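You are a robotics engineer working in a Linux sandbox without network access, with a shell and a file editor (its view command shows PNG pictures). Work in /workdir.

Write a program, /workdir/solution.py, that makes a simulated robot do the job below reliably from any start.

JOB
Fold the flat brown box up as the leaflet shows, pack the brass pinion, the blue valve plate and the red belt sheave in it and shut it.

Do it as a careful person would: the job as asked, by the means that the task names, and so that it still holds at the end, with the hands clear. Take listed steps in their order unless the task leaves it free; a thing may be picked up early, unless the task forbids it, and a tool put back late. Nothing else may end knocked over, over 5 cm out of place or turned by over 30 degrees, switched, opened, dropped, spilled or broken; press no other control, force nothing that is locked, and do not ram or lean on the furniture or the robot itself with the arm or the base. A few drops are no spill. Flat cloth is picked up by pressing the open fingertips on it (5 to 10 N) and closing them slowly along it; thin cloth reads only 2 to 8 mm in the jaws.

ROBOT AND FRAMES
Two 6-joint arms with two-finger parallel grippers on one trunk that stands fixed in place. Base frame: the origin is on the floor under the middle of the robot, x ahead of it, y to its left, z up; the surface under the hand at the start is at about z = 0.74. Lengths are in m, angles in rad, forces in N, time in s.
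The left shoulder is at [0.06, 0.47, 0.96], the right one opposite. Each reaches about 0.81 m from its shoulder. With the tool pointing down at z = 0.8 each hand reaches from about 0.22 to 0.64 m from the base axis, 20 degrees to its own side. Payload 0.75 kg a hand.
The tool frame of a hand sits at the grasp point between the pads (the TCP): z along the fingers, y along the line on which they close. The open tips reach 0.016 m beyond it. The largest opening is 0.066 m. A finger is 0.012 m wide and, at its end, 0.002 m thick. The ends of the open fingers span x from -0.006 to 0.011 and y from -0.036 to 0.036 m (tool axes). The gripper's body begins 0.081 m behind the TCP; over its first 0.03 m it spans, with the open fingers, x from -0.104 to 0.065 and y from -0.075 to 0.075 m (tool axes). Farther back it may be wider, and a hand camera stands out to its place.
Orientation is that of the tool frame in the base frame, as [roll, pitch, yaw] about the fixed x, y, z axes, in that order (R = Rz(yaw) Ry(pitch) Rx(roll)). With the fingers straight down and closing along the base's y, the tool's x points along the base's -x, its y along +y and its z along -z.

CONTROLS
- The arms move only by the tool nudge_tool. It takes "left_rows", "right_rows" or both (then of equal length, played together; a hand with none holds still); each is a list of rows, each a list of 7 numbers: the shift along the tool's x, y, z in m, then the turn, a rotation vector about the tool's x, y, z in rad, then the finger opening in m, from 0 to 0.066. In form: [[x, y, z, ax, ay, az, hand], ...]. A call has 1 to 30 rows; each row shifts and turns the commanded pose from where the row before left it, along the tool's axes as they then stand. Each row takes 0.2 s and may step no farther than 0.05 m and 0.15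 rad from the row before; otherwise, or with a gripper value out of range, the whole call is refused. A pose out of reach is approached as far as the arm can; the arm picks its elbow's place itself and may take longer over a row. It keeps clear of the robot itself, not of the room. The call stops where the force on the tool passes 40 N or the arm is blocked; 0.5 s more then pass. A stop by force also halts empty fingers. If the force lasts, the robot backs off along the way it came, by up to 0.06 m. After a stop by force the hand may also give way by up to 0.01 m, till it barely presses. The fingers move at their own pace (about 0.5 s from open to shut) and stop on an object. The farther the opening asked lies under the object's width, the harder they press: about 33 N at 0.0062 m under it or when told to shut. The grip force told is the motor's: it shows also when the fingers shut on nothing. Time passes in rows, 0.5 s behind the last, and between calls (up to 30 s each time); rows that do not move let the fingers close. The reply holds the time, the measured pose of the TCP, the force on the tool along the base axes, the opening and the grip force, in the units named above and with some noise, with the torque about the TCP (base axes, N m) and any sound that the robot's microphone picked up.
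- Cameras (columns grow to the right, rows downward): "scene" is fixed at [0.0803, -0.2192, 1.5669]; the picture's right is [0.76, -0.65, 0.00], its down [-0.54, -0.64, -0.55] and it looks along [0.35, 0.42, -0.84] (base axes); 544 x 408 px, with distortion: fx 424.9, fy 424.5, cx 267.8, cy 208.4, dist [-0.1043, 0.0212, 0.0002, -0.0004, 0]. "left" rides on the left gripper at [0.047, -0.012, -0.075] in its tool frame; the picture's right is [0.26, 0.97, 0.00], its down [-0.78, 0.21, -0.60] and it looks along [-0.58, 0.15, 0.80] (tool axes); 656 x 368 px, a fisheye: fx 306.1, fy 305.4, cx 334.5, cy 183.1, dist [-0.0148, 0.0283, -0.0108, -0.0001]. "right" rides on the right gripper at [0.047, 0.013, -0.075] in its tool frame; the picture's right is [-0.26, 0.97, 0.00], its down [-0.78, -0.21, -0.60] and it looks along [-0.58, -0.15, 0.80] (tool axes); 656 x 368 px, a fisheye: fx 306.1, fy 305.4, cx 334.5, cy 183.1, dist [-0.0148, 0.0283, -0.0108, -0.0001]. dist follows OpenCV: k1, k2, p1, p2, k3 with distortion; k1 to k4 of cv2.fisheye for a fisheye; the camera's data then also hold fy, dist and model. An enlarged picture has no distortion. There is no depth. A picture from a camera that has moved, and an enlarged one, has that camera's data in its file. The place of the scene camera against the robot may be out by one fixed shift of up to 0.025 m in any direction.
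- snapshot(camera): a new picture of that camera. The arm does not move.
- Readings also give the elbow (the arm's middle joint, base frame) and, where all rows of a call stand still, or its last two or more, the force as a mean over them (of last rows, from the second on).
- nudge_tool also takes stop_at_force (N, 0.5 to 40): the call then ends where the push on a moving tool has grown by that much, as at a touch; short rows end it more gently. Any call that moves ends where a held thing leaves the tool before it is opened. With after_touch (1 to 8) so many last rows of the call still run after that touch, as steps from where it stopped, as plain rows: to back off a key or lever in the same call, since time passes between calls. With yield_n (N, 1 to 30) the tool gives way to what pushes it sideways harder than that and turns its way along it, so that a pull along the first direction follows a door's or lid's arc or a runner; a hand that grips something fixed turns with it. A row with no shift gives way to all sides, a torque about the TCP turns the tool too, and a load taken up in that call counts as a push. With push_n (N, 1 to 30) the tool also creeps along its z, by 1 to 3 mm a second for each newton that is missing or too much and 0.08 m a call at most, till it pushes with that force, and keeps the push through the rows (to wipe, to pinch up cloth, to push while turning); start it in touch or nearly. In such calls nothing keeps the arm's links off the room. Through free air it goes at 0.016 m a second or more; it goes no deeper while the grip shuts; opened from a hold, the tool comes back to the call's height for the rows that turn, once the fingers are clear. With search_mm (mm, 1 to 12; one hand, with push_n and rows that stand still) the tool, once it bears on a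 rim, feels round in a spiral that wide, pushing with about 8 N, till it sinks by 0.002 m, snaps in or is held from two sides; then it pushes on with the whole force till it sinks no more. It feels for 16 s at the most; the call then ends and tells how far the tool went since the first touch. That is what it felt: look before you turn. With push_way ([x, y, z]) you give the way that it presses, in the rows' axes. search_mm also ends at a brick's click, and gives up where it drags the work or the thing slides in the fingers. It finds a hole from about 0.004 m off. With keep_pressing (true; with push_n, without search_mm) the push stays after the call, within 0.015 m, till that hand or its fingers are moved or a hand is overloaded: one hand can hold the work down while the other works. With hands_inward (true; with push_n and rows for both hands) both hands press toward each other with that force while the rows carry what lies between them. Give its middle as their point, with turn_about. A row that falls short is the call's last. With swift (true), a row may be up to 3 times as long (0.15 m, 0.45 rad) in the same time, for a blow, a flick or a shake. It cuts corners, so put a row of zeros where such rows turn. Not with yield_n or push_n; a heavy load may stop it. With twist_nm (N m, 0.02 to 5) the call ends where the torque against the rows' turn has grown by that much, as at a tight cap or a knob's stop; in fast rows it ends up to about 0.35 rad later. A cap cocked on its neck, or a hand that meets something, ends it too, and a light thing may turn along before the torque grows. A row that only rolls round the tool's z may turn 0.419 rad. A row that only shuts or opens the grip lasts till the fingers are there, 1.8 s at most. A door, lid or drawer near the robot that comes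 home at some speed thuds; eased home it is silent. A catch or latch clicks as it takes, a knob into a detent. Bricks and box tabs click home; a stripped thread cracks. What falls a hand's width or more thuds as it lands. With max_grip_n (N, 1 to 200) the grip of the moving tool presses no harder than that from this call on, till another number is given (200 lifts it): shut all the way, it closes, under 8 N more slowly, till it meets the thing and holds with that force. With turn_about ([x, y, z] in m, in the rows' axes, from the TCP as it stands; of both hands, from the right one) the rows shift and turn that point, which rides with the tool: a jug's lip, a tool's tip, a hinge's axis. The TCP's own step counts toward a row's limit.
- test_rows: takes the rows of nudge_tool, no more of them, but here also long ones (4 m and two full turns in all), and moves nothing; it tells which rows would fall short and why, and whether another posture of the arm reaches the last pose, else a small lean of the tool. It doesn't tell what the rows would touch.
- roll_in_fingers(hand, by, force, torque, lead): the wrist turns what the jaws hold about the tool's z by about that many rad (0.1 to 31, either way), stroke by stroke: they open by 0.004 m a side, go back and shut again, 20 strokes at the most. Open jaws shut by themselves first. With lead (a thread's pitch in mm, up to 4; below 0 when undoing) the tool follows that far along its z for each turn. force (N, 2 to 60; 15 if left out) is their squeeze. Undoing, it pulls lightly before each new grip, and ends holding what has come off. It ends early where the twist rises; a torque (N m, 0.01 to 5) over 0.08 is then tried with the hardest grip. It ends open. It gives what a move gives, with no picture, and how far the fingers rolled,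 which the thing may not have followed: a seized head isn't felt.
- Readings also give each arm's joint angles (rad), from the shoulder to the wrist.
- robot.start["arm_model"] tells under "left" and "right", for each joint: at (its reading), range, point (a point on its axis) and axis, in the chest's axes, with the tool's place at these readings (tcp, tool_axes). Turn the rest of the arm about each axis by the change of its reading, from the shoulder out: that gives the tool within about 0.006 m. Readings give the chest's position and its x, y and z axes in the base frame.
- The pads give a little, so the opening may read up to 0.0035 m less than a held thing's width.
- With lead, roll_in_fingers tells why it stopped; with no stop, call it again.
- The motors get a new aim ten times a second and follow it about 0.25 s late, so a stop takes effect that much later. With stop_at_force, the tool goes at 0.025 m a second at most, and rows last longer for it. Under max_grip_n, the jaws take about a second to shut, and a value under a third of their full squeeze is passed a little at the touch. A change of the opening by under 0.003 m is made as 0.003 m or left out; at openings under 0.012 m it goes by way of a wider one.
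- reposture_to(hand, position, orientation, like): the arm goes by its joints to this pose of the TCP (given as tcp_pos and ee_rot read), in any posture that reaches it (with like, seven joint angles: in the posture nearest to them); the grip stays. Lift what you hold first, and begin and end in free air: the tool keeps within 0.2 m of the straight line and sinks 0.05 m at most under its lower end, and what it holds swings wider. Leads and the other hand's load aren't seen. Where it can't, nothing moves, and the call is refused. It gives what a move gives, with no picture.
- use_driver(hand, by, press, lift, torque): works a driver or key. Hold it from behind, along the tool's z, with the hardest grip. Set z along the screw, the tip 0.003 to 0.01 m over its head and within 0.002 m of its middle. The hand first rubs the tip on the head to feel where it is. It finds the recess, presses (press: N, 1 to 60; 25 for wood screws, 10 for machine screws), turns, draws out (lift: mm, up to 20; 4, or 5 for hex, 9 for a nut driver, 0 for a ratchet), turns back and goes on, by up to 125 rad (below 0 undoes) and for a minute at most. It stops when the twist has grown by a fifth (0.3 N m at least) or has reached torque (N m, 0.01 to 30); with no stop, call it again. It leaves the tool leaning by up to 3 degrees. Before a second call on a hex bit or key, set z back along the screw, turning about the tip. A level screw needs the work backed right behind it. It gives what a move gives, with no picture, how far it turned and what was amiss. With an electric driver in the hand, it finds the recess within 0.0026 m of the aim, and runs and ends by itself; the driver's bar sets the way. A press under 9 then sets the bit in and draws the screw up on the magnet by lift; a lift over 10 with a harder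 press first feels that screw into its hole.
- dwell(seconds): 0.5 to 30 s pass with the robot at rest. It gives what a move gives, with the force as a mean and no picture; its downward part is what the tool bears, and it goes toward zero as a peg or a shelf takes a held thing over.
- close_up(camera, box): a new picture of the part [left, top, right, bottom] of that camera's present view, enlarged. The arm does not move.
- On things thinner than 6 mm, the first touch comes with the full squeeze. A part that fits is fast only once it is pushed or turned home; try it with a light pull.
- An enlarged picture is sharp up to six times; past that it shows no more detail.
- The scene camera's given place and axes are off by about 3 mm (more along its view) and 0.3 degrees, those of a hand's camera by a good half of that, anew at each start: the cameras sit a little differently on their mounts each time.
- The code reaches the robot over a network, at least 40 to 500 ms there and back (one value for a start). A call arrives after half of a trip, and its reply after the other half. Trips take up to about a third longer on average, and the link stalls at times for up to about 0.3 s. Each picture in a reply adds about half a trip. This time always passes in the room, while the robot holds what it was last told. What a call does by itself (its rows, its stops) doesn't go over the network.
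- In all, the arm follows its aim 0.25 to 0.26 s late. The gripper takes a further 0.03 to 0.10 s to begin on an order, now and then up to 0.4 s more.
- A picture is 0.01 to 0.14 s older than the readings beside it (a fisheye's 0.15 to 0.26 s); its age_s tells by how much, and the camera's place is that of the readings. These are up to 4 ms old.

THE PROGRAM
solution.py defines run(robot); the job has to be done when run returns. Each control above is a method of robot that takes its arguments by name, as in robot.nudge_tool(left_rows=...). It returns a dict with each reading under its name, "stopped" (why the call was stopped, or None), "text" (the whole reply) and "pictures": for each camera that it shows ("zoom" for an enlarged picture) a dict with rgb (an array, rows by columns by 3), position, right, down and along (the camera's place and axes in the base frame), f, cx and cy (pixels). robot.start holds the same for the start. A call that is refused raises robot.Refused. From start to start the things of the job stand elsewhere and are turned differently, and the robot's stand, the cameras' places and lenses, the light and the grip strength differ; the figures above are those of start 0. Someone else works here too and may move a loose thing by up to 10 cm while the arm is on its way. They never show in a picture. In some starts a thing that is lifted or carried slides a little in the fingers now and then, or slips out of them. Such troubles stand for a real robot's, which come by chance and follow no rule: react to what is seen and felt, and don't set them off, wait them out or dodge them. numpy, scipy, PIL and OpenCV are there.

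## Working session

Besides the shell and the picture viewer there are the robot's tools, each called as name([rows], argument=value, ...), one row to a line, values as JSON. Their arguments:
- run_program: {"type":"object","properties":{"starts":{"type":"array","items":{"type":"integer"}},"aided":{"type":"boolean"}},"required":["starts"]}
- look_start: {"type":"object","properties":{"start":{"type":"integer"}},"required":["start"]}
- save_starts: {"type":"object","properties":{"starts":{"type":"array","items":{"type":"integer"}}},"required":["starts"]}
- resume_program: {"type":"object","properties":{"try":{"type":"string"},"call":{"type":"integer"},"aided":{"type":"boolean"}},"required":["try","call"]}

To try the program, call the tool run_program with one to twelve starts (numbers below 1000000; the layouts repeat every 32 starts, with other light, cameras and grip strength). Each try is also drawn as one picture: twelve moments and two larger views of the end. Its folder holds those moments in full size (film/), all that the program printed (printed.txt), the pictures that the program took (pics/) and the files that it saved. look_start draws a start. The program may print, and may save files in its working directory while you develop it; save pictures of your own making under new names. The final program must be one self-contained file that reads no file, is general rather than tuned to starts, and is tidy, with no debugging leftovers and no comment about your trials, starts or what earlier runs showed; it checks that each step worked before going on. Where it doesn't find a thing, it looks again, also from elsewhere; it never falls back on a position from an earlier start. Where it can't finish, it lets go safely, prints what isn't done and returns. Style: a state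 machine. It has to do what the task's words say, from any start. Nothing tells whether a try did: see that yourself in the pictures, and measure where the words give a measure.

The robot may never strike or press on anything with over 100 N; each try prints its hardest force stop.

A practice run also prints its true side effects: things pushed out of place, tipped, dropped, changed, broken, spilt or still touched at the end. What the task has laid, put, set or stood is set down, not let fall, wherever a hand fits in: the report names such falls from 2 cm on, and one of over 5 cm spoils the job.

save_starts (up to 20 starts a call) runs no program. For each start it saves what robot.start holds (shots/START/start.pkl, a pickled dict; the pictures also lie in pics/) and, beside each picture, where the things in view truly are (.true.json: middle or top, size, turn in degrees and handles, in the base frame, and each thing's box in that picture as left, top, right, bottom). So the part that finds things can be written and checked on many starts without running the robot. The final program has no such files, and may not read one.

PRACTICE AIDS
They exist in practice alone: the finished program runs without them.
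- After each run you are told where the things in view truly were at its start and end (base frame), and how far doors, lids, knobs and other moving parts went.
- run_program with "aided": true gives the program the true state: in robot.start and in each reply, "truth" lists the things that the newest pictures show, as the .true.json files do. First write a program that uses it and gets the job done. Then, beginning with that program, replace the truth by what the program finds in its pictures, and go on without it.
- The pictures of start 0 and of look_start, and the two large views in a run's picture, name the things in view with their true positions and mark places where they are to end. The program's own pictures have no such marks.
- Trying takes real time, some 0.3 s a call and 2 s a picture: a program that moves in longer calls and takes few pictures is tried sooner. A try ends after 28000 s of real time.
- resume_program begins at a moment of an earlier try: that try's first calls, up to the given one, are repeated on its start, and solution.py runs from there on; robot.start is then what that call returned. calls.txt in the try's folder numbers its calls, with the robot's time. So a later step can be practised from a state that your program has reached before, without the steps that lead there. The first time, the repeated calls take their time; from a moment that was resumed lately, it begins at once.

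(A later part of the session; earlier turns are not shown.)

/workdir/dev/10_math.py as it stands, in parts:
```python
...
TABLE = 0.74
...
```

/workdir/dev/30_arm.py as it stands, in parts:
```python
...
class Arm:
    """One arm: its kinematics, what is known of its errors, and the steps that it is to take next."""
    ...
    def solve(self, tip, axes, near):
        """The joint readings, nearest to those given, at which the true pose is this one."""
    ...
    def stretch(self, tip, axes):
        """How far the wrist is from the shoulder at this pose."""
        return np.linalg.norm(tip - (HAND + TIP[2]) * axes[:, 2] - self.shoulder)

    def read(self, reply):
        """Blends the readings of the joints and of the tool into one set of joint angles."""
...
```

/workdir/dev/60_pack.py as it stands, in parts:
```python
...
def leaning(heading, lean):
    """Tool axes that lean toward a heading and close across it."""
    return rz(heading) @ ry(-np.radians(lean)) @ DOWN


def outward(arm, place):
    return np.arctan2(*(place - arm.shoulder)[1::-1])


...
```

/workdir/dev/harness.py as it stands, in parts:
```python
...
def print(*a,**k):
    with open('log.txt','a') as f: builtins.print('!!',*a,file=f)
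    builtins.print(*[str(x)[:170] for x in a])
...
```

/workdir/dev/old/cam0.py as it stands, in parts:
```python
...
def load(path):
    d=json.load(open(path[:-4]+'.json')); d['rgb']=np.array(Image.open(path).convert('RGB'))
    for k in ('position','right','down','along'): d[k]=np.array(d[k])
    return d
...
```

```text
Carrying the brass pinion: the right arm meets a joint limit at [ 0.32 -0.23  0.78]
Carrying the brass pinion: the right arm meets a joint limit at [ 0.32 -0.23  0.78]
Carrying the brass pinion: the right arm meets a joint limit at [ 0.32 -0.23  0.78]
Carrying the brass pinion: the right arm meets a joint limit at [ 0.32 -0.23  0.78]
Carrying the brass pinion: the right arm meets a joint limit at [ 0.32 -0.23  0.78]
Carrying the brass pinion: the right arm meets a joint limit at [ 0.32 -0.23  0.78]
Carrying the brass pinion: the right arm meets a joint limit at [ 0.32 -0.23  0.78]
Trying to put the parts aside: the brass pinion could not be put aside
Carrying the brass pinion: the right arm meets a joint limit at [ 0.32  -0.23   0.771]
Trying to put the parts aside: a move was cut short: right hand out of reach, approached as far as the arm can: row 14 (row 14: the arm can't take that pose from this pos
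Trying to put the parts aside: a move was cut short: right hand out of reach, approached as far as the arm can: row 1 (row 1: the arm can't take that pose from this postu
Trying to put the parts aside: the right arm meets a joint limit at [ 0.329 -0.226  0.824]
Not done: put the parts aside, turn the blank round, slide the box into reach, fold up the far side, fold up the near side, turn in the back ears, turn in the front ears,
fS=0 nS=0 fFE=-0 nFE=-0 fBE=0 nBE=0 FW=-0 WT=-0 IW=0 BW=-0 L=0 fW=0 nW=0 FL=0 real 286

start 21: the program ran to its end; ended at 630 s after 316 calls; force stops 0; side effects: none; picture: runs/123_start21/film.png
truly, at the start (base frame, m): flat brown box middle [0.391, 0.177, 0.741], turned -13.0 degrees; brass pinion middle [0.413, -0.061, 0.749], turned 31.0 degrees; flat brown box inside top [0.392, 0.178, 0.743], turned -13.0 degrees; blue valve plate middle [0.354, -0.166, 0.749], turned 100.0 degrees; red belt sheave middle [0.648, -0.086, 0.749], turned 0.0 degrees; flat brown box left side middle [0.28, 0.202, 0.741], turned to 0.0 degrees (shut 90.0, open 0.0); flat brown box back wall middle [0.413, 0.274, 0.741], turned to -0.0 degrees (shut 90.0, open 0.0); flat brown box front wall middle [0.369, 0.08, 0.741], turned to -0.0 degrees (shut 90.0, open 0.0); flat brown box wall top middle [0.364, 0.055, 0.741], turned to -0.0 degrees (shut 90.0, open 0.0); flat brown box right side middle [0.503, 0.152, 0.741], turned to 0.0 degrees (shut 90.0, open 0.0); flat brown box left back ear middle [0.302, 0.298, 0.741], turned to 0.0 degrees (shut 90.0, open 0.0); flat brown box inner wall middle [0.358, 0.03, 0.741], turned to 0.0 degrees (shut 90.0, open 0.0); flat brown box left front ear middle [0.258, 0.102, 0.741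], turned to -0.0 degrees (shut 90.0, open 0.0); flat brown box right back ear middle [0.524, 0.248, 0.741], turned to 0.0 degrees (shut 90.0, open 0.0); flat brown box right front ear middle [0.48, 0.052, 0.741], turned to -0.0 degrees (shut 90.0, open 0.0); flat brown box lid middle [0.434, 0.365, 0.741], turned to 0.0 degrees (shut 90.0, open 0.0)
truly, at the end (base frame, m): flat brown box middle [0.393, -0.016, 0.741], turned 0.0 degrees; flat brown box wall top middle [0.393, -0.09, 0.787], turned to 88.9 degrees (shut 90.0, open 0.0); flat brown box front wall middle [0.393, -0.093, 0.764], turned to 89.3 degrees (shut 90.0, open 0.0); flat brown box inner wall middle [0.393, -0.086, 0.765], turned to 90.2 degrees (shut 90.0, open 0.0); flat brown box lid flap middle [0.393, -0.081, 0.767], turned to 86.4 degrees (shut 90.0, open 0.0); flat brown box lid middle [0.393, -0.009, 0.786], turned to 93.1 degrees (shut 90.0, open 0.0); flat brown box left lid wing middle [0.308, -0.012, 0.769], turned to 95.1 degrees (shut 90.0, open 0.0); flat brown box left side middle [0.301, -0.016, 0.764], turned to 89.3 degrees (shut 90.0, open 0.0); flat brown box right side middle [0.485, -0.016, 0.764], turned to 89.2 degrees (shut 90.0, open 0.0); flat brown box back wall middle [0.393, 0.062, 0.764], turned to 87.3 degrees (shut 90.0, open 0.0); leaflet middle [0.737, 0.347, 0.873], turned -89.0 degrees
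truly, parts that move: flat brown box left side turns from 90 (shut) to 0 (open) degrees: 0 at the start, 0 to 149.3 on the way, 89.3 at the end; flat brown box back wall turns from 90 (shut) to 0 (open) degrees: -0 at the start, -0.3 to 90.6 on the way, 87.3 at the end; flat brown box front wall turns from 90 (shut) to 0 (open) degrees: -0 at the start, -0 to 89.6 on the way, 89.3 at the end; flat brown box wall top turns from 90 (shut) to 0 (open) degrees: -0 at the start, -0.1 to 96.6 on the way, 88.9 at the end; flat brown box right side turns from 90 (shut) to 0 (open) degrees: 0 at the start, 0 to 147.3 on the way, 89.2 at the end; flat brown box left back ear turns from 90 (shut) to 0 (open) degrees: 0 at the start, -38.8 to 131.6 on the way, 89.3 at the end; flat brown box inner wall turns from 90 (shut) to 0 (open) degrees: 0 at the start, 0 to 99.9 on the way, 90.2 at the end; flat brown box left front ear turns from 90 (shut) to 0 (open) degrees: -0 at the start, -38.8 to 131.7 on the way, 89.6 at the end
Carrying the brass pinion: a move was cut short: stopped in row 10 (right hand): the held thing left the tool; the commanded pose is now the measured one
The box is folded, packed and shut.
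fS=89 nS=89 fFE=90 nFE=90 fBE=90 nBE=89 FW=89 WT=89 IW=90 BW=87 L=93 fW=94 nW=95 FL=86 real 1026

start 0: the program ran to its end; ended at 765 s after 356 calls; force stops 1, the hardest at 40 N; side effects: none; picture: runs/123_start0/film.png
truly, at the start (base frame, m): flat brown box middle [0.436, 0.18, 0.741], turned 21.0 degrees; brass pinion middle [0.35, -0.041, 0.749], turned -85.0 degrees; flat brown box inside top [0.436, 0.182, 0.743], turned 21.0 degrees; blue valve plate middle [0.382, -0.143, 0.749], turned -67.0 degrees; red belt sheave middle [0.464, -0.098, 0.749], turned -1.0 degrees; flat brown box left side middle [0.33, 0.139, 0.741], turned to 0.0 degrees (shut 90.0, open 0.0); flat brown box left back ear middle [0.294, 0.231, 0.741], turned to 0.0 degrees (shut 90.0, open 0.0); flat brown box left front ear middle [0.366, 0.044, 0.741], turned to -0.0 degrees (shut 90.0, open 0.0); flat brown box back wall middle [0.401, 0.273, 0.741], turned to -0.0 degrees (shut 90.0, open 0.0); flat brown box front wall middle [0.472, 0.087, 0.741], turned to -0.0 degrees (shut 90.0, open 0.0); flat brown box wall top middle [0.481, 0.063, 0.741], turned to -0.0 degrees (shut 90.0, open 0.0); flat brown box left lid wing middle [0.269, 0.326, 0.741], turned to 0.0 degrees (shut 90.0, open 0.0); flat brown box inner wall middle [0.49, 0.039, 0.741], turned to 0.0 degrees (shut 90.0, open 0.0); flat brown box lid middle [0.367, 0.36, 0.741], turned to 0.0 degrees (shut 90.0, open 0.0); flat brown box right side middle [0.543, 0.221, 0.741], turned to 0.0 degrees (shut 90.0, open 0.0); flat brown box right back ear middle [0.507, 0.313, 0.741], turned to 0.0 degrees (shut 90.0, open 0.0)
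truly, at the end (base frame, m): flat brown box middle [0.392, -0.011, 0.741], turned 0.0 degrees; flat brown box inside top [0.392, -0.009, 0.743], turned 0.0 degrees; flat brown box wall top middle [0.392, -0.084, 0.787], turned to 78.6 degrees (shut 90.0, open 0.0); flat brown box front wall middle [0.392, -0.088, 0.764], turned to 89.5 degrees (shut 90.0, open 0.0); flat brown box inner wall middle [0.392, -0.081, 0.766], turned to 100.3 degrees (shut 90.0, open 0.0); flat brown box lid flap middle [0.392, -0.077, 0.767], turned to 88.3 degrees (shut 90.0, open 0.0); flat brown box lid middle [0.392, -0.005, 0.786], turned to 91.6 degrees (shut 90.0, open 0.0); flat brown box left lid wing middle [0.307, -0.008, 0.769], turned to 93.5 degrees (shut 90.0, open 0.0); flat brown box left side middle [0.301, -0.011, 0.764], turned to 89.1 degrees (shut 90.0, open 0.0); flat brown box right lid wing middle [0.478, -0.008, 0.769], turned to 96.4 degrees (shut 90.0, open 0.0); flat brown box right side middle [0.484, -0.011, 0.764], turned to 89.1 degrees (shut 90.0, open 0.0); flat brown box back wall middle [0.393, 0.066, 0.764], turned to 88.8 degrees (shut 90.0, open 0.0); leaflet middle [0.734, 0.23, 0.873], turned -85.0 degrees
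truly, parts that move: flat brown box left side turns from 90 (shut) to 0 (open) degrees: 0 at the start, 0 to 149.7 on the way, 89.1 at the end; flat brown box left back ear turns from 90 (shut) to 0 (open) degrees: 0 at the start, -40.1 to 131.4 on the way, 91.4 at the end; flat brown box left front ear turns from 90 (shut) to 0 (open) degrees: -0 at the start, -40.1 to 162.4 on the way, 89.6 at the end; flat brown box back wall turns from 90 (shut) to 0 (open) degrees: -0 at the start, -0 to 90.6 on the way, 88.8 at the end; flat brown box front wall turns from 90 (shut) to 0 (open) degrees: -0 at the start, -0 to 90.6 on the way, 89.5 at the end; flat brown box wall top turns from 90 (shut) to 0 (open) degrees: -0 at the start, -0.1 to 87 on the way, 78.6 at the end; flat brown box left lid wing turns from 90 (shut) to 0 (open) degrees: 0 at the start, 0 to 162.4 on the way, 93.5 at the end; flat brown box inner wall turns from 90 (shut) to 0 (open) degrees: 0 at the start, 0 to 111.2 on the way, 100.3 at the end
Trying to roll the front wall over the ears: a move was cut short: stopped in row 3 (right hand): the force on the tool passed its limit at 40 N (the readings are from af
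Trying to roll the front wall over the ears: the front wall has sprung back
Trying to roll the front wall over the ears: the front wall has sprung back
The box is folded, packed and shut.
fS=89 nS=89 fFE=90 nFE=90 fBE=93 nBE=91 FW=90 WT=79 IW=100 BW=89 L=92 fW=96 nW=94 FL=88 real 1242

start 3: the program ran to its end; ended at 54 s after 36 calls; force stops 0; side effects: none; picture: runs/123_start3/film.png
truly, at the start (base frame, m): flat brown box middle [0.469, 0.159, 0.741], turned 10.0 degrees; brass pinion middle [0.262, -0.136, 0.749], turned -81.0 degrees; flat brown box inside top [0.469, 0.161, 0.743], turned 10.0 degrees; blue valve plate middle [0.344, -0.115, 0.749], turned -79.0 degrees; red belt sheave middle [0.568, -0.132, 0.749], turned -56.0 degrees; flat brown box back wall middle [0.451, 0.257, 0.741], turned to -0.0 degrees (shut 90.0, open 0.0); flat brown box left back ear middle [0.339, 0.235, 0.741], turned to 0.0 degrees (shut 90.0, open 0.0); flat brown box left side middle [0.357, 0.138, 0.741], turned to 0.0 degrees (shut 90.0, open 0.0); flat brown box lid middle [0.434, 0.349, 0.741], turned to 0.0 degrees (shut 90.0, open 0.0); flat brown box left lid wing middle [0.331, 0.333, 0.741], turned to 0.0 degrees (shut 90.0, open 0.0); flat brown box right back ear middle [0.563, 0.277, 0.741], turned to 0.0 degrees (shut 90.0, open 0.0); flat brown box right side middle [0.581, 0.18, 0.741], turned to 0.0 degrees (shut 90.0, open 0.0); flat brown box front wall middle [0.487, 0.061, 0.741], turned to -0.0 degrees (shut 90.0, open 0.0); flat brown box left front ear middle [0.375, 0.038, 0.741], turned to -0.0 degrees (shut 90.0, open 0.0); flat brown box right lid wing middle [0.536, 0.371, 0.741], turned to 0.0 degrees (shut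 90.0, open 0.0); flat brown box wall top middle [0.492, 0.036, 0.741], turned to -0.0 degrees (shut 90.0, open 0.0)
truly, at the end (base frame, m): flat brown box middle [0.469, 0.159, 0.741], turned 10.0 degrees; brass pinion middle [0.32, -0.227, 0.749], turned -156.0 degrees; flat brown box inside top [0.469, 0.161, 0.743], turned 10.0 degrees; blue valve plate middle [0.344, -0.115, 0.749], turned -79.0 degrees; red belt sheave middle [0.568, -0.132, 0.749], turned -56.0 degrees; flat brown box lid middle [0.434, 0.349, 0.741], turned to 0.0 degrees (shut 90.0, open 0.0); flat brown box left lid wing middle [0.331, 0.333, 0.741], turned to 0.0 degrees (shut 90.0, open 0.0); flat brown box back wall middle [0.451, 0.257, 0.741], turned to -0.0 degrees (shut 90.0, open 0.0); flat brown box lid flap middle [0.418, 0.437, 0.741], turned to 0.0 degrees (shut 90.0, open 0.0); flat brown box left back ear middle [0.339, 0.235, 0.741], turned to 0.0 degrees (shut 90.0, open 0.0); flat brown box right lid wing middle [0.536, 0.371, 0.741], turned to 0.0 degrees (shut 90.0, open 0.0); flat brown box right back ear middle [0.563, 0.277, 0.741], turned to 0.0 degrees (shut 90.0, open 0.0); flat brown box left side middle [0.357, 0.138, 0.741], turned to 0.0 degrees (shut 90.0, open 0.0); flat brown box left front ear middle [0.375, 0.038, 0.741], turned to -0.0 degrees (shut 90.0, open 0.0); flat brown box right side middle [0.581, 0.18, 0.741], turned to 0.0 degrees (shut 90.0, open 0.0); flat brown box inner wall middle [0.496, 0.011, 0.741], turned to 0.0 degrees (shut 90.0, open 0.0)
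truly, parts that move: flat brown box back wall turns from 90 (shut) to 0 (open) degrees: -0 at the start, -0 to -0 on the way, -0 at the end; flat brown box left back ear turns from 90 (shut) to 0 (open) degrees: 0 at the start, 0 to 0 on the way, 0 at the end; flat brown box left side turns from 90 (shut) to 0 (open) degrees: 0 at the start, 0 to 0 on the way, 0 at the end; flat brown box lid turns from 90 (shut) to 0 (open) degrees: 0 at the start, 0 to 0 on the way, 0 at the end; flat brown box left lid wing turns from 90 (shut) to 0 (open) degrees: 0 at the start, 0 to 0 on the way, 0 at the end; flat brown box right back ear turns from 90 (shut) to 0 (open) degrees: 0 at the start, 0 to 0 on the way, 0 at the end; flat brown box right side turns from 90 (shut) to 0 (open) degrees: 0 at the start, 0 to 0 on the way, 0 at the end; flat brown box front wall turns from 90 (shut) to 0 (open) degrees: -0 at the start, -0 to -0 on the way, -0 at the end
Trying to put the parts aside: a move was cut short: right hand out of reach, approached as far as the arm can: row 6 (row 6: the arm can't take that pose from this postu
Trying to put the parts aside: a move was cut short: right hand out of reach, approached as far as the arm can: row 5 (row 5: joint 4, 6 at its end (1 is at the shoulder)
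Trying to put the parts aside: the right arm meets a joint limit at [ 0.332 -0.213  0.926]
Trying to put the parts aside: the right arm meets a joint limit at [ 0.341 -0.214  0.94 ]
Not done: put the parts aside, turn the blank round, slide the box into reach, fold up the far side, fold up the near side, turn in the back ears, turn in the front ears,
fS=0 nS=0 fFE=0 nFE=-0 fBE=0 nBE=0 FW=-0 WT=-0 IW=0 BW=-0 L=0 fW=0 nW=0 FL=0 real 61
```

```bash
cd /workdir && cut -c1-260 runs/123_start3/log.txt | head -40; echo ======; cut -c1-230 runs/123_start20/log.txt | head -30; echo =====; awk '/FRONT_WALL/,/BACK_WALL/' runs/123_start0/log.txt | cut -c1-200
```

```text
## call 0 FIND real 0
   area 0.13178423
look 4 [463, 278, 312] m0.02 t=3 d[-7  3]0 @[0.469, 0.159]10
look 8 [393, 201, 278] m0.01 t=9 d[-7  3]1 @[0.469, 0.159]10
look 12 [419, 207, 159] m0.00 t=16 d[-7  2]1 @[0.469, 0.159]10
look 16 [429, 222, 339] m0.00 t=21 d[-7  3]1 @[0.469, 0.159]10
## call 16 CLEAR real 30
  seen 19 brass [0.262, -0.136] 0.44 0.79[-5 -4] | blue [0.344, -0.115] 0.83[-5  0]-2 0.77[-4 -3]1 | red [0.568, -0.132] 0.88[-5  2] 0.00
   berth [ 0.32 -0.23] [15, 28] 0.114
  seen 22 brass [0.262, -0.136] 0.93[-5 -1] 0.78[-4 -5] | blue [0.344, -0.115] 0.80[-5 -1]-5 0.78[-4 -3]1 | red [0.568, -0.132] 0.00 0.00
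   shut @=[0.469, 0.159]10 | r [-257 -250  8] e[0 3 2] F[-3 -2 2] g46.2
   set  | r [-212 -353  7] e[0 5 1] F[3 1 6] g46.2
!! Trying to put the parts aside: a move was cut short: right hand out of reach, approached as far as the arm can: row 6 (row 6: the arm can't take that pose from this posture; short by 0.019 m and 0.017 rad)
## call 29 CLEAR real 55
!! Trying to put the parts aside: a move was cut short: right hand out of reach, approached as far as the arm can: row 5 (row 5: joint 4, 6 at its end (1 is at the shoulder); short by 0.024 m and 0.0 rad)
## call 32 CLEAR real 58
!! Trying to put the parts aside: the right arm meets a joint limit at [ 0.332 -0.213  0.926]
## call 34 CLEAR real 60
!! Trying to put the parts aside: the right arm meets a joint limit at [ 0.341 -0.214  0.94 ]
!! Not done: put the parts aside, turn the blank round, slide the box into reach, fold up the far side, fold up the near side, turn in the back ears, turn in the front ears, roll the front wall over the ears, raise the back wall, pack the three parts, fold the
!! fS=0 nS=0 fFE=0 nFE=-0 fBE=0 nBE=0 FW=-0 WT=-0 IW=0 BW=-0 L=0 fW=0 nW=0 FL=0 real 61
======
## call 0 FIND real 0
   area 0.13123272
look 4 [404, 254, 326] m0.05 t=3 d[0 8]0 @[0.386, 0.183]-9
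look 8 [419, 132, 323] m0.00 t=9 d[1 7]0 @[0.386, 0.183]-9
look 12 [349, 207, 144] m0.00 t=16 d[2 7]0 @[0.386, 0.183]-9
look 16 [410, 184, 368] m0.00 t=21 d[2 7]1 @[0.386, 0.183]-9
## call 16 CLEAR real 29
  seen 19 brass [0.226, -0.136] 0.34 0.90[4 6] | blue [0.467, -0.103] 0.41 0.84[4 6]5 | red [0.307, -0.099] 0.87[6 2] 0.91[4 4]
   berth [ 0.32 -0.23] [15, 28] 0.105
  seen 22 brass [0.226, -0.136] 0.85[4 6] 0.89[4 5] | blue [0.467, -0.103] 0.35 0.17 | red [0.307, -0.099] 0.00 0.46
  seen 25 brass [0.265, -0.151] 0.89[2 5] 0.89[4 5] | blue [0.467, -0.103] 0.85[3 5]5 0.11 | red [0.307, -0.099] 0.53[4 3] 0.68[4 3]
   berth [ 0.32 -0.23] [15, 28] 0.131
  seen 28 brass [0.265, -0.151] 0.93[4 4] 0.91[4 4] | blue [0.467, -0.103] 0.86[3 4]2 0.68[3 6]5 | red [0.307, -0.099] 0.89[5 4] 0.91[4 4]
   shut @=[0.386, 0.183]-9 | r [-69 -347  4] e[0 1 -2] F[-3 -6 3] g45.8
!! Carrying the brass pinion: the right arm meets a joint limit at [ 0.32 -0.23  0.78]
   set  | r [-69 -349  4] e[0 -1 -2] F[2 -2 9] g45.8
  seen 33 brass [0.265, -0.152] 0.93[4 0] 0.87[4 5] | blue [0.467, -0.103] 0.83[1 0]5 0.77[3 6]5 | red [0.307, -0.099] 0.88[4 0] 0.91[4 4]
   berth [ 0.32 -0.23] [15, 28] 0.131
  seen 36 brass [0.265, -0.152] 0.94[4 2] 0.91[5 4] | blue [0.467, -0.103] 0.84[2 2]2 0.67[3 6]5 | red [0.307, -0.099] 0.89[4 3] 0.91[4 4]
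   shut  | r [-67 -351  4] e[2 1 -2] F[-1 -4 4] g45.8
!! Carrying the brass pinion: the right arm meets a joint limit at [ 0.32 -0.23  0.78]
   set  | r [-69 -353  4] e[0 -2 -2] F[-1 0 7] g45.8
  seen 41 brass [0.264, -0.153] 0.94[3 0] 0.90[4 5] | blue [0.467, -0.103] 0.84[1 1]5 0.71[3 6]5 | red [0.307, -0.099] 0.89[4 0] 0.91[4 4]
   berth [ 0.32 -0.23] [15, 28] 0.131
  seen 44 brass [0.264, -0.153] 0.94[3 3] 0.91[4 5] | blue [0.467, -0.103] 0.81[0 2]5 0.69[3 6]5 | red [0.307, -0.099] 0.89[4 2] 0.91[4 4]
   shut  | r [-70 -352  4] e[0 0 -2] F[-1 -2 4] g45.6
!! Carrying the brass pinion: the right arm meets a joint limit at [ 0.32 -0.23  0.78]
   set  | r [-71 -354  4] e[0 -2 -2] F[1 -1 11] g45.6
  seen 49 brass [0.261, -0.155] 0.94[3 1] 0.88[4 6] | blue [0.467, -0.103] 0.83[1 1]5 0.80[4 6]5 | red [0.307, -0.099] 0.89[3 1] 0.91[4 4]
   berth [ 0.32 -0.23] [15, 28] 0.131
=====
## call 126 FRONT_WALL real 367
   drag l -25 F[ 2. -3. 24.] z1
look 131 [449, 73, 98] m0.02 t=244 d[ 3 -1]0 @[0.38, 0.04]2 nFE=91/90
look 136 [371, 90, 147] m0.02 t=257 d[ 3 -1]0 @[0.38, 0.04]2 fS=89/89 nS=89/89
   kinked nS=89 fFE=91 nFE=91 fBE=93 nBE=91 WT=46 IW=19 @=[0.38, 0.04]2 | r [ 2 -114  53] e[-3 7 2] F[-5 -14  9] g66.0
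look 142 [379, 90, 120] m0.02 t=268 d[3 0]0 @[0.38, 0.04]2 WT=20/21(3) IW=5/1(3)
   rolled fS=92 nS=92 fFE=98 nFE=98 FW=84 WT=87 IW=28 | r [-1 -69 39] e[-1 -2 12] F[-15 -22 24] g26.2
   upright  | r [-1 -69 39] e[-1 -2 12] F[-15 -22 24] g26.2
!! Trying to roll the front wall over the ears: a move was cut short: stopped in row 3 (right hand): the force on the tool passed its limit at 40 N (the readings are from after the stop); the commande
look 150 [584, 348, 353] m0.05 t=289 d[3 0]-0 @[0.38, 0.082]3 fFE=98/90 FW=46/44 WT=47/34 IW=14/30
## call 150 FRONT_WALL real 445
   drag l -25 F[ 2. -0. 28.] z0
look 156 [391, 94, 153] m0.03 t=305 d[ 3 -1]0 @[0.384, 0.044]3 fFE=91/90
   crimped nS=89 fFE=157 nFE=94 FW=72 WT=21 IW=95 @=[0.383, 0.043]2 | r [-5 -76 14] e[-5 -3 -17] F[-4 -13 12] g37.0
   seated fS=89 fFE=94 FW=70 WT=12 | r [-4 -72 16] e[-4 1 6] F[-12 -13 14] g37.0
   seated FW=72 WT=10 | r [-4 -71 16] e[-4 2 6] F[-13 -14 16] g37.0
   seated  | r [-4 -71 16] e[-4 2 6] F[-12 -14 15] g37.0
look 166 [404, 93, 60] m0.03 t=336 d[ 3 -1]0 @[0.383, 0.043]2 fFE=94/92 nFE=94/90 WT=23/31 IW=58/15(6)
!! Trying to roll the front wall over the ears: the front wall has sprung back
look 171 [562, 351, 302] m0.00 t=346 d[ 3 -1]0 @[0.383, 0.043]2 IW=58/28(4)
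## call 171 FRONT_WALL real 533
look 176 [425, 95, 194] m0.03 t=359 d[ 3 -1]0 @[0.383, 0.041]2 WT=23/35
   crimped fFE=90 nFE=90 FW=91 WT=70 IW=110 | r [-3 -73 29] e[-3 1 -1] F[-4 -13 23] g9.7
   seated  | r [-1 -72 12] e[-1 1 2] F[-6 -8 6] g8.3
   pushed FW=89 WT=68 IW=103 | r [-2 -71  9] e[-2 2 -1] F[8 11 -4] g16.3
   pushed WT=73 IW=106 | r [-1 -74  7] e[-1 -1 -3] F[6 10 -3] g16.2
   pushed WT=67 IW=103 | r [-3 -71  8] e[-3 2 -2] F[8 12 -5] g17.4
look 187 [355, 94, 171] m0.02 t=395 d[ 3 -2]0 @[0.383, 0.042]2 fFE=89/92 nFE=89/90 FW=52/50 WT=40/45 IW=64/56
!! Trying to roll the front wall over the ears: the front wall has sprung back
look 192 [496, 482, 369] m0.00 t=405 d[ 2 -1]0 @[0.383, 0.042]2 WT=40/42 IW=64/60(3)
## call 192 FRONT_WALL real 625
look 197 [429, 91, 141] m0.03 t=418 d[ 3 -1]0 @[0.383, 0.041]2 WT=40/39 IW=64/63
   crimped FW=91 WT=70 IW=110 | r [-1 -73 30] e[-1 1 -1] F[-6 -16 23] g9.7
   seated  | r [1 -72 14] e[1 1 4] F[-7 -10  9] g8.3
   pushed FW=89 WT=68 IW=103 | r [-2 -70  9] e[-2 3 -1] F[8 11 -4] g16.3
   pushed WT=73 IW=106 | r [1 -74  8] e[1 -1 -2] F[8 10 -4] g16.2
   pushed  | r [1 -74  8] e[1 -1 -2] F[8 11 -4] g16.2
look 208 [320, 94, 116] m0.02 t=453 d[ 3 -2]0 @[0.382, 0.042]2 nFE=90/86 FW=90/89 WT=73/81(5) IW=105/91(6)
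   HEARD 209 click, click
   pressed WT=82 IW=97 | r [-1 -70 80] e[-1 1 0] F[2 2 -3] g0.0
## call 209 BACK_WALL real 703
```

```bash
cd /workdir && diff dev/old/c14a/60_pack.py dev/60_pack.py | grep '^<' | cut -c1-170
```

```text
< LEAN = 15
< LOOKOUTS = [(0.27, -0.32), (0.28, -0.12), (0.42, -0.34), (0.36, 0.0),
<             (0.34, -0.24), (0.44, -0.16), (0.32, -0.4), (0.25, -0.22)]
< PARKING = [np.array([x, y, TABLE + THICK]) for x in np.arange(0.32, 0.57, 0.02) for y in (-0.23, -0.27, -0.31)]
< def leaning(heading):
<     return rz(heading) @ ry(-np.radians(LEAN)) @ DOWN
<     """Finding, taking and placing the parts, with the right hand."""
<             if lookout:
<                 point = np.array([*lookout, TABLE + 0.2])
<                 self.hover(self.right, point, self.upright(self.right, point, 0), OPEN, point[2])
<             views = self.view(self.right), self.view()
<     def room(self, part, points, box=True):
<         """How far these points keep from the other parts and from the box."""
<         outlines = [other.footprint for other in self.parts if other is not part] + ([self.box.footprint] if box else [])
<         return min(-cv2.pointPolygonTest(np.float32(outline), (point[0], point[1]), True)
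<                    for outline in outlines for point in points)
< 
<     def footing(self, part, place):
<         """How far the part would keep from the table's edges there."""
<         return min(place[:2] - self.brink) - part.radius
< 
<     def grip(self, part, place):
<         """The room that the handiest grip on the part would have there, and the tool's axes for it."""
<         shoulder, grips = self.right.shoulder, []
<         outward = np.arctan2(*(place - shoulder)[1::-1])
<         for turn in np.radians(np.arange(-90, 91, 15)) if part.round else [wrap(2 * (part.yaw - outward)) / 2]:
<             axes = leaning(outward + turn)
<             tip = place - 0.013 * UP
<             fingers = [tip + side * 0.036 * axes[:, 1] for side in (-1, 1)]
<             room = min(0.572 - np.linalg.norm(tip - (HAND + TIP[2]) * axes[:, 2] - shoulder),
<                        (tip + BODY @ axes.T)[:, 0].min() - 0.19,
<                        self.room(part, fingers, self.box.angle["far side"] > 45) - 0.012, 0.02)
<             grips.append((room - 0.002 * abs(turn), axes))
<         return max(grips, key=lambda grip: grip[0])
<         self.hover(self.right, expected - 0.075 * axes[:, 2] + 0.012 * axes[:, 0], axes, opening)
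<         arm = self.right
<         arm = self.right
<     def handier(self, part):
<             clear = min(self.room(part, np.linspace(part.place, goal, 5)[1:]) - part.radius, self.footing(part, goal))
<             return min(self.grip(part, goal)[0], 0.01) + min(clear, 0.005) - 0.05 * np.linalg.norm(goal - part.place)
<     def pick(self, part):
<         arm = self.right
<         room, axes = self.grip(part, part.place)
<             self.slide(part, self.handier(part))
<         if not self.approach(part, axes, OPEN):
<         axes = axes if part.round else self.grip(part, part.place)[1]
<         arm = self.right
<         over_box = 0.07 if self.box.angle["far side"] > 45 else 0.04
<             point[2] = TABLE + np.interp(apart, (65, 95), (over_box, 0.04))
<         arm = self.right
<             self.set_down(goal + (tip[2] - part.place[2]) * UP, leaning(heading))
<     def park(self, part):
<         """Puts a part aside, clear of the ground that the folding takes."""
<             room = min(self.room(part, [goal]), 3 * self.footing(part, goal), 0.07)
<             return room - 0.03 * np.linalg.norm(goal - part.place)
<         for _ in range(8):
<             if part.footprint[:, 1].max() < -0.185 and self.grip(part, part.place)[0] > 0:
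<             if self.pick(part):
<                 goal = max(PARKING, key=worth)
<                 self.carry(part, goal, np.arctan2(*(goal - self.right.shoulder)[1::-1]))
<             elif self.pick(part):
<         self.stand_by(self.left)
```

```bash
cd /workdir && cat dev/load.py; ls runs/123_start3/*.pkl runs/123_start20/*.pkl; python3 - <<'E'
import pickle,numpy as np,glob
np.set_printoptions(precision=3,suppress=True)
for f in sorted(glob.glob('runs/123_start3/*.pkl'))+sorted(glob.glob('runs/123_start20/*.pkl')):
    S=pickle.load(open(f,'rb')); print(f,S['right']['q'],S['right']['done'][0],S['right']['offset'])
S=pickle.load(open('shots/0/start.pkl','rb'))
for j in S['arm_model']['right']['joints'] if 'joints' in S['arm_model']['right'] else S['arm_model']['right'].items(): print(j)
E
```

```text
import glob,sys,json
sys.path.insert(0,'/workdir/dev')
for f in sorted(glob.glob('/workdir/dev/[1-8]*.py'))+['/workdir/dev/dbg.py']: exec(compile(open(f).read(),f,'exec'))
from PIL import Image
from mont import mont
class Fake:
    def __init__(s,start): s.start=start
exec(open('/workdir/dev/geo.py').read())
runs/123_start20/state_0_FIND.pkl
runs/123_start20/state_107_CLEAR.pkl
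runs/123_start20/state_119_CLEAR.pkl
runs/123_start20/state_124_CLEAR.pkl
runs/123_start20/state_16_CLEAR.pkl
runs/123_start3/state_0_FIND.pkl
runs/123_start3/state_16_CLEAR.pkl
runs/123_start3/state_29_CLEAR.pkl
runs/123_start3/state_32_CLEAR.pkl
runs/123_start3/state_34_CLEAR.pkl
runs/123_start3/state_0_FIND.pkl [1.044 0.178 1.318 0.    1.669 1.04 ] [1.044 0.178 1.318 0.    1.669 1.04 ] [0. 0. 0. 0. 0. 0.]
runs/123_start3/state_16_CLEAR.pkl [ 0.688  0.513  1.826  1.197  0.618 -1.482] [ 0.687  0.513  1.826  1.196  0.614 -1.481] [-0.002 -0.005  0.003  0.029  0.005 -0.03 ]
runs/123_start3/state_29_CLEAR.pkl [ 0.763  0.169  2.449  2.723  0.    -2.738] [ 0.763  0.169  2.449  2.723  0.    -2.738] [-0.002 -0.005  0.003  0.029  0.005 -0.03 ]
runs/123_start3/state_32_CLEAR.pkl [ 0.775 -0.145  2.311  3.06  -0.417 -3.049] [ 0.775 -0.145  2.311  3.06  -0.417 -3.049] [-0.002 -0.005  0.003  0.029  0.005 -0.03 ]
runs/123_start3/state_34_CLEAR.pkl [ 0.757 -0.14   2.29   3.06  -0.424 -3.051] [ 0.757 -0.14   2.29   3.06  -0.424 -3.051] [-0.002 -0.005  0.003  0.029  0.005 -0.03 ]
runs/123_start20/state_0_FIND.pkl [ 0.792  0.454  1.253 -0.     1.461  0.785] [ 0.792  0.454  1.253 -0.     1.461  0.785] [0. 0. 0. 0. 0. 0.]
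runs/123_start20/state_107_CLEAR.pkl [ 0.656  0.206  1.663 -0.009  1.311 -0.759] [ 0.662  0.199  1.658 -0.008  1.313 -0.758] [ 0.     0.002 -0.003  0.009 -0.026 -0.08 ]
runs/123_start20/state_119_CLEAR.pkl [ 0.736  0.171  2.463  2.035  0.031 -1.998] [ 0.736  0.171  2.463  2.035  0.031 -1.998] [ 0.     0.002 -0.003  0.009 -0.026 -0.08 ]
runs/123_start20/state_124_CLEAR.pkl [ 0.735  0.145  2.463  1.581  0.023 -1.548] [ 0.735  0.145  2.463  1.581  0.023 -1.548] [ 0.     0.002 -0.003  0.009 -0.026 -0.08 ]
runs/123_start20/state_16_CLEAR.pkl [ 0.679  0.5    1.846  1.215  0.644 -1.435] [ 0.676  0.498  1.846  1.22   0.647 -1.445] [ 0.002  0.009 -0.011  0.008 -0.026 -0.078]
('at', [0.9156, 0.33231, 0.0, 1.1849, 0.00087, 1.64689, 0.90827])
('range', [[-3.05433, 3.05433], [-1.81514, 1.22173], [0.0, 0.0], [0.03491, 3.10669], [-3.05433, 3.05433], [-1.8326, 2.19911], [-3.05433, 3.05433]])
('point', [[0.06, -0.47, -0.048], [0.06, -0.47, 0.0], [0.06, -0.47, 0.0], [0.1539, -0.3478, 0.2642], [0.2756, -0.1894, 0.2748], [0.3364, -0.1102, 0.2802], [0.3349, -0.112, 0.1755]])
('axis', [[0.0, 0.0, 1.0], [-0.793, 0.6093, 0.0], [0.0, 0.0, 0.0], [-0.793, 0.6093, 0.0], [0.6084, 0.7918, 0.0535], [-0.793, 0.6092, 0.0009], [-0.0145, -0.0174, -0.9997]])
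('slides', [False, False, False, False, False, False, False])
('tcp', [0.3336, -0.1137, 0.0805])
('tool_axes', [[-0.9999, -0.0066, 0.0138], [-0.0068, 0.9998, -0.0173], [-0.0137, -0.0174, -0.9998]])
```

```bash
cd /workdir && for d in runs/123_start*; do echo $d; grep -E "kinked|rolled|seated|HEARD" $d/log.txt | head -6| cut -c1-170; done; python3 - <<'E'
exec(open('dev/load.py').read())
S=pickle.load(open('shots/0/start.pkl','rb'))
a=Arm('right',S)
for lean in (15,28):
  for d in (0.28,0.31,0.34,0.37,0.4,0.43,0.46,0.5):
    out=[]
    for z in (0.005,0.08,0.12):
        p=np.array([0.06+d*0.7071,-0.47+d*0.7071,TABLE+z]); ax=leaning(outward(a,p),lean)
        q=a.solve(p,ax,np.array([0,0,2,0,0,0.])); out.append((round(q[4],2),round(a.stretch(p,ax),3)))
    print(lean,d,out)
E
```

```text
runs/123_start0
   kinked nS=89 fFE=91 nFE=91 fBE=93 nBE=91 WT=46 IW=19 @=[0.38, 0.04]2 | r [ 2 -114  53] e[-3 7 2] F[-5 -14  9] g66.0
   rolled fS=92 nS=92 fFE=98 nFE=98 FW=84 WT=87 IW=28 | r [-1 -69 39] e[-1 -2 12] F[-15 -22 24] g26.2
   seated fS=89 fFE=94 FW=70 WT=12 | r [-4 -72 16] e[-4 1 6] F[-12 -13 14] g37.0
   seated FW=72 WT=10 | r [-4 -71 16] e[-4 2 6] F[-13 -14 16] g37.0
   seated  | r [-4 -71 16] e[-4 2 6] F[-12 -14 15] g37.0
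   seated  | r [-1 -72 12] e[-1 1 2] F[-6 -8 6] g8.3
runs/123_start20
runs/123_start21
   kinked nS=89 fFE=91 nFE=91 fBE=89 nBE=90 WT=45 IW=15 @=[0.382, 0.038]-1 | r [ 1 -118  50] e[-3 4 -1] F[-5 -15  9] g66.1
   rolled fS=92 nS=92 fFE=95 nFE=95 FW=88 WT=96 IW=21 | r [0 -66 35] e[0 0 8] F[-10 -14 19] g25.2
   seated fFE=90 nFE=90 IW=62 | r [3 -69 19] e[3 4 9] F[-7 -9 13] g17.5
   HEARD 154 click, click
   seated fS=89 nS=89 FW=90 WT=81 IW=100 | r [0 -74 10] e[0 -1 0] F[-7 -7 6] g8.4
runs/123_start25
   kinked nS=91 fFE=92 nFE=92 fBE=95 nBE=91 WT=35 IW=15 @=[0.386, 0.039]-2 | r [ 3 -124  46] e[-2 -2 -5] F[-4 -17  8] g65.9
   rolled fS=91 FW=91 WT=98 IW=44 | r [3 -66 28] e[3 1 1] F[4 3 10] g22.2
   seated fFE=90 nFE=90 FW=89 WT=96 IW=62 | r [3 -68 23] e[3 5 13] F[-7 -12 16] g17.2
   HEARD 173 click, click
   seated WT=80 IW=100 | r [0 -72 12] e[0 1 2] F[-7 -11  7] g8.6
runs/123_start26
   kinked nS=89 fFE=86 nFE=92 fBE=94 nBE=91 FW=15 WT=26 IW=17 @=[0.401, 0.083]2 | r [-6 -112  47] e[-10 10 -4] F[-5 -12  3] g66.0
   rolled fS=92 nS=91 fFE=92 FW=91 WT=99 IW=30 @=[0.394, 0.047]3 | r [-2 -67 34] e[-2 -1 8] F[-4 -5 13] g22.1
   seated fFE=90 nFE=90 FW=89 WT=97 IW=62 | r [2 -71 27] e[2 2 16] F[-11 -13 17] g15.8
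   HEARD 200 click, click
   seated fS=90 nS=89 WT=81 IW=100 | r [1 -74 15] e[1 -1 5] F[-8 -11  7] g8.5
runs/123_start28
   kinked nS=89 fFE=91 nFE=91 fBE=95 nBE=90 WT=23 IW=24 @=[0.384, 0.04]1 | r [ 3 -128  44] e[-2 -6 -7] F[-4 -19  7] g66.0
   rolled nS=91 FW=91 WT=99 IW=34 | r [2 -65 31] e[2 1 4] F[-8 -10 11] g24.6
   seated FW=89 WT=96 IW=62 | r [5 -69 21] e[5 4 11] F[-7 -10 15] g18.3
   HEARD 167 click, click
   seated WT=81 IW=100 | r [3 -74 11] e[3 -1 1] F[-8 -10  7] g8.4
runs/123_start29
   kinked nS=90 fFE=91 nFE=91 fBE=94 nBE=90 WT=43 IW=16 @=[0.382, 0.034]0 | r [ 2 -119  51] e[-3 3 0] F[-5 -16 10] g66.0
   rolled nS=92 nFE=94 FW=89 WT=96 IW=24 | r [-1 -66 35] e[-1 1 8] F[-11 -14 18] g25.9
   seated nFE=90 IW=61 | r [3 -69 20] e[3 4 10] F[-8 -10 13] g18.3
   seated WT=70 IW=107 | r [1 -73 12] e[1 0 1] F[-7 -10  6] g10.1
   HEARD 198 click, click
runs/123_start3
runs/123_start58
   kinked nS=88 fFE=84 nFE=92 fBE=93 nBE=90 WT=27 IW=24 @=[0.401, 0.086]4 | r [ 5 -125  46] e[1 -4 -4] F[-8 -20  9] g66.0
   rolled fS=90 nS=90 fFE=90 nFE=90 FW=88 WT=98 IW=49 @=[0.394, 0.043]4 | r [0 -68 26] e[0 -1 0] F[-9 -11 10] g21.8
   seated FW=90 WT=70 IW=109 | r [3 -73 17] e[3 0 7] F[-12 -14 14] g9.1
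   HEARD 204 click, click
runs/123_start60
   kinked nS=89 fFE=91 nFE=93 fBE=94 nBE=90 FW=3 WT=24 IW=15 @=[0.384, 0.041]1 | r [ 6 -130  43] e[2 -8 -7] F[-3 -17  7] g66.0
   kinked FW=23 WT=21 IW=10 | r [-8 -111  46] e[-13 11 -5] F[-4 -8 1] g66.0
   rolled fS=92 nS=92 fFE=93 FW=91 WT=99 IW=36 | r [5 -67 30] e[5 0 3] F[-4 -7 11] g23.2
   seated fFE=90 nFE=90 WT=70 IW=108 | r [5 -73 17] e[5 0 6] F[-7 -10 13] g9.2
   HEARD 174 click, click
runs/123_start61
   kinked fS=92 nS=89 fFE=92 nFE=92 fBE=95 nBE=91 WT=43 IW=15 @=[0.381, 0.034]1 | r [ 1 -120  50] e[-4 2 0] F[-8 -18 11] g65.9
   rolled nS=92 FW=90 WT=98 IW=39 | r [1 -67 27] e[1 0 1] F[0 -1 8] g24.6
   seated fFE=90 nFE=90 IW=62 | r [4 -70 20] e[4 3 10] F[-6 -8 11] g18.1
   seated nS=89 WT=70 IW=108 | r [0 -73 11] e[0 0 1] F[-7 -10  8] g9.5
   HEARD 198 click, click
runs/123_start8
   kinked nS=90 fFE=92 nFE=90 fBE=92 nBE=92 WT=36 IW=16 @=[0.381, 0.035]2 | r [ 5 -125  48] e[0 -3 -3] F[-5 -20 10] g66.0
   rolled fS=92 fFE=100 nFE=95 FW=91 WT=91 IW=18 | r [-1 -65 40] e[-1 1 14] F[-14 -17 23] g25.0
   seated fFE=90 nFE=90 FW=89 WT=97 IW=62 | r [5 -70 24] e[5 3 14] F[-7 -11 18] g17.0
   HEARD 154 click, click
   seated fS=90 WT=80 IW=100 | r [-1 -74 10] e[-1 -1 0] F[-7 -10  7] g8.8
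15 0.28 [(np.float64(0.07), np.float64(0.224)), (np.float64(0.41), np.float64(0.234)), (np.float64(0.59), np.float64(0.249))]
15 0.31 [(np.float64(0.13), np.float64(0.254)), (np.float64(0.43), np.float64(0.263)), (np.float64(0.6), np.float64(0.276))]
15 0.34 [(np.float64(0.19), np.float64(0.284)), (np.float64(0.46), np.float64(0.292)), (np.float64(0.62), np.float64(0.304))]
15 0.37 [(np.float64(0.25), np.float64(0.314)), (np.float64(0.5), np.float64(0.321)), (np.float64(0.64), np.float64(0.332))]
15 0.4 [(np.float64(0.32), np.float64(0.344)), (np.float64(0.54), np.float64(0.351)), (np.float64(0.67), np.float64(0.361))]
15 0.43 [(np.float64(0.38), np.float64(0.374)), (np.float64(0.59), np.float64(0.38)), (np.float64(0.71), np.float64(0.39))]
15 0.46 [(np.float64(0.45), np.float64(0.404)), (np.float64(0.64), np.float64(0.41)), (np.float64(0.76), np.float64(0.418))]
15 0.5 [(np.float64(0.54), np.float64(0.444)), (np.float64(0.72), np.float64(0.449)), (np.float64(0.83), np.float64(0.457))]
28 0.28 [(np.float64(-0.34), np.float64(0.18)), (np.float64(0.07), np.float64(0.186)), (np.float64(0.29), np.float64(0.2))]
28 0.31 [(np.float64(-0.27), np.float64(0.21)), (np.float64(0.09), np.float64(0.215)), (np.float64(0.29), np.float64(0.227))]
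28 0.34 [(np.float64(-0.2), np.float64(0.24)), (np.float64(0.12), np.float64(0.244)), (np.float64(0.29), np.float64(0.255))]
28 0.37 [(np.float64(-0.13), np.float64(0.27)), (np.float64(0.15), np.float64(0.273)), (np.float64(0.31), np.float64(0.284))]
28 0.4 [(np.float64(-0.06), np.float64(0.3)), (np.float64(0.19), np.float64(0.303)), (np.float64(0.34), np.float64(0.312))]
28 0.43 [(np.float64(0.01), np.float64(0.33)), (np.float64(0.24), np.float64(0.333)), (np.float64(0.37), np.float64(0.341))]
28 0.46 [(np.float64(0.07), np.float64(0.36)), (np.float64(0.29), np.float64(0.362)), (np.float64(0.41), np.float64(0.37))]
28 0.5 [(np.float64(0.17), np.float64(0.399)), (np.float64(0.36), np.float64(0.402)), (np.float64(0.47), np.float64(0.409))]
```

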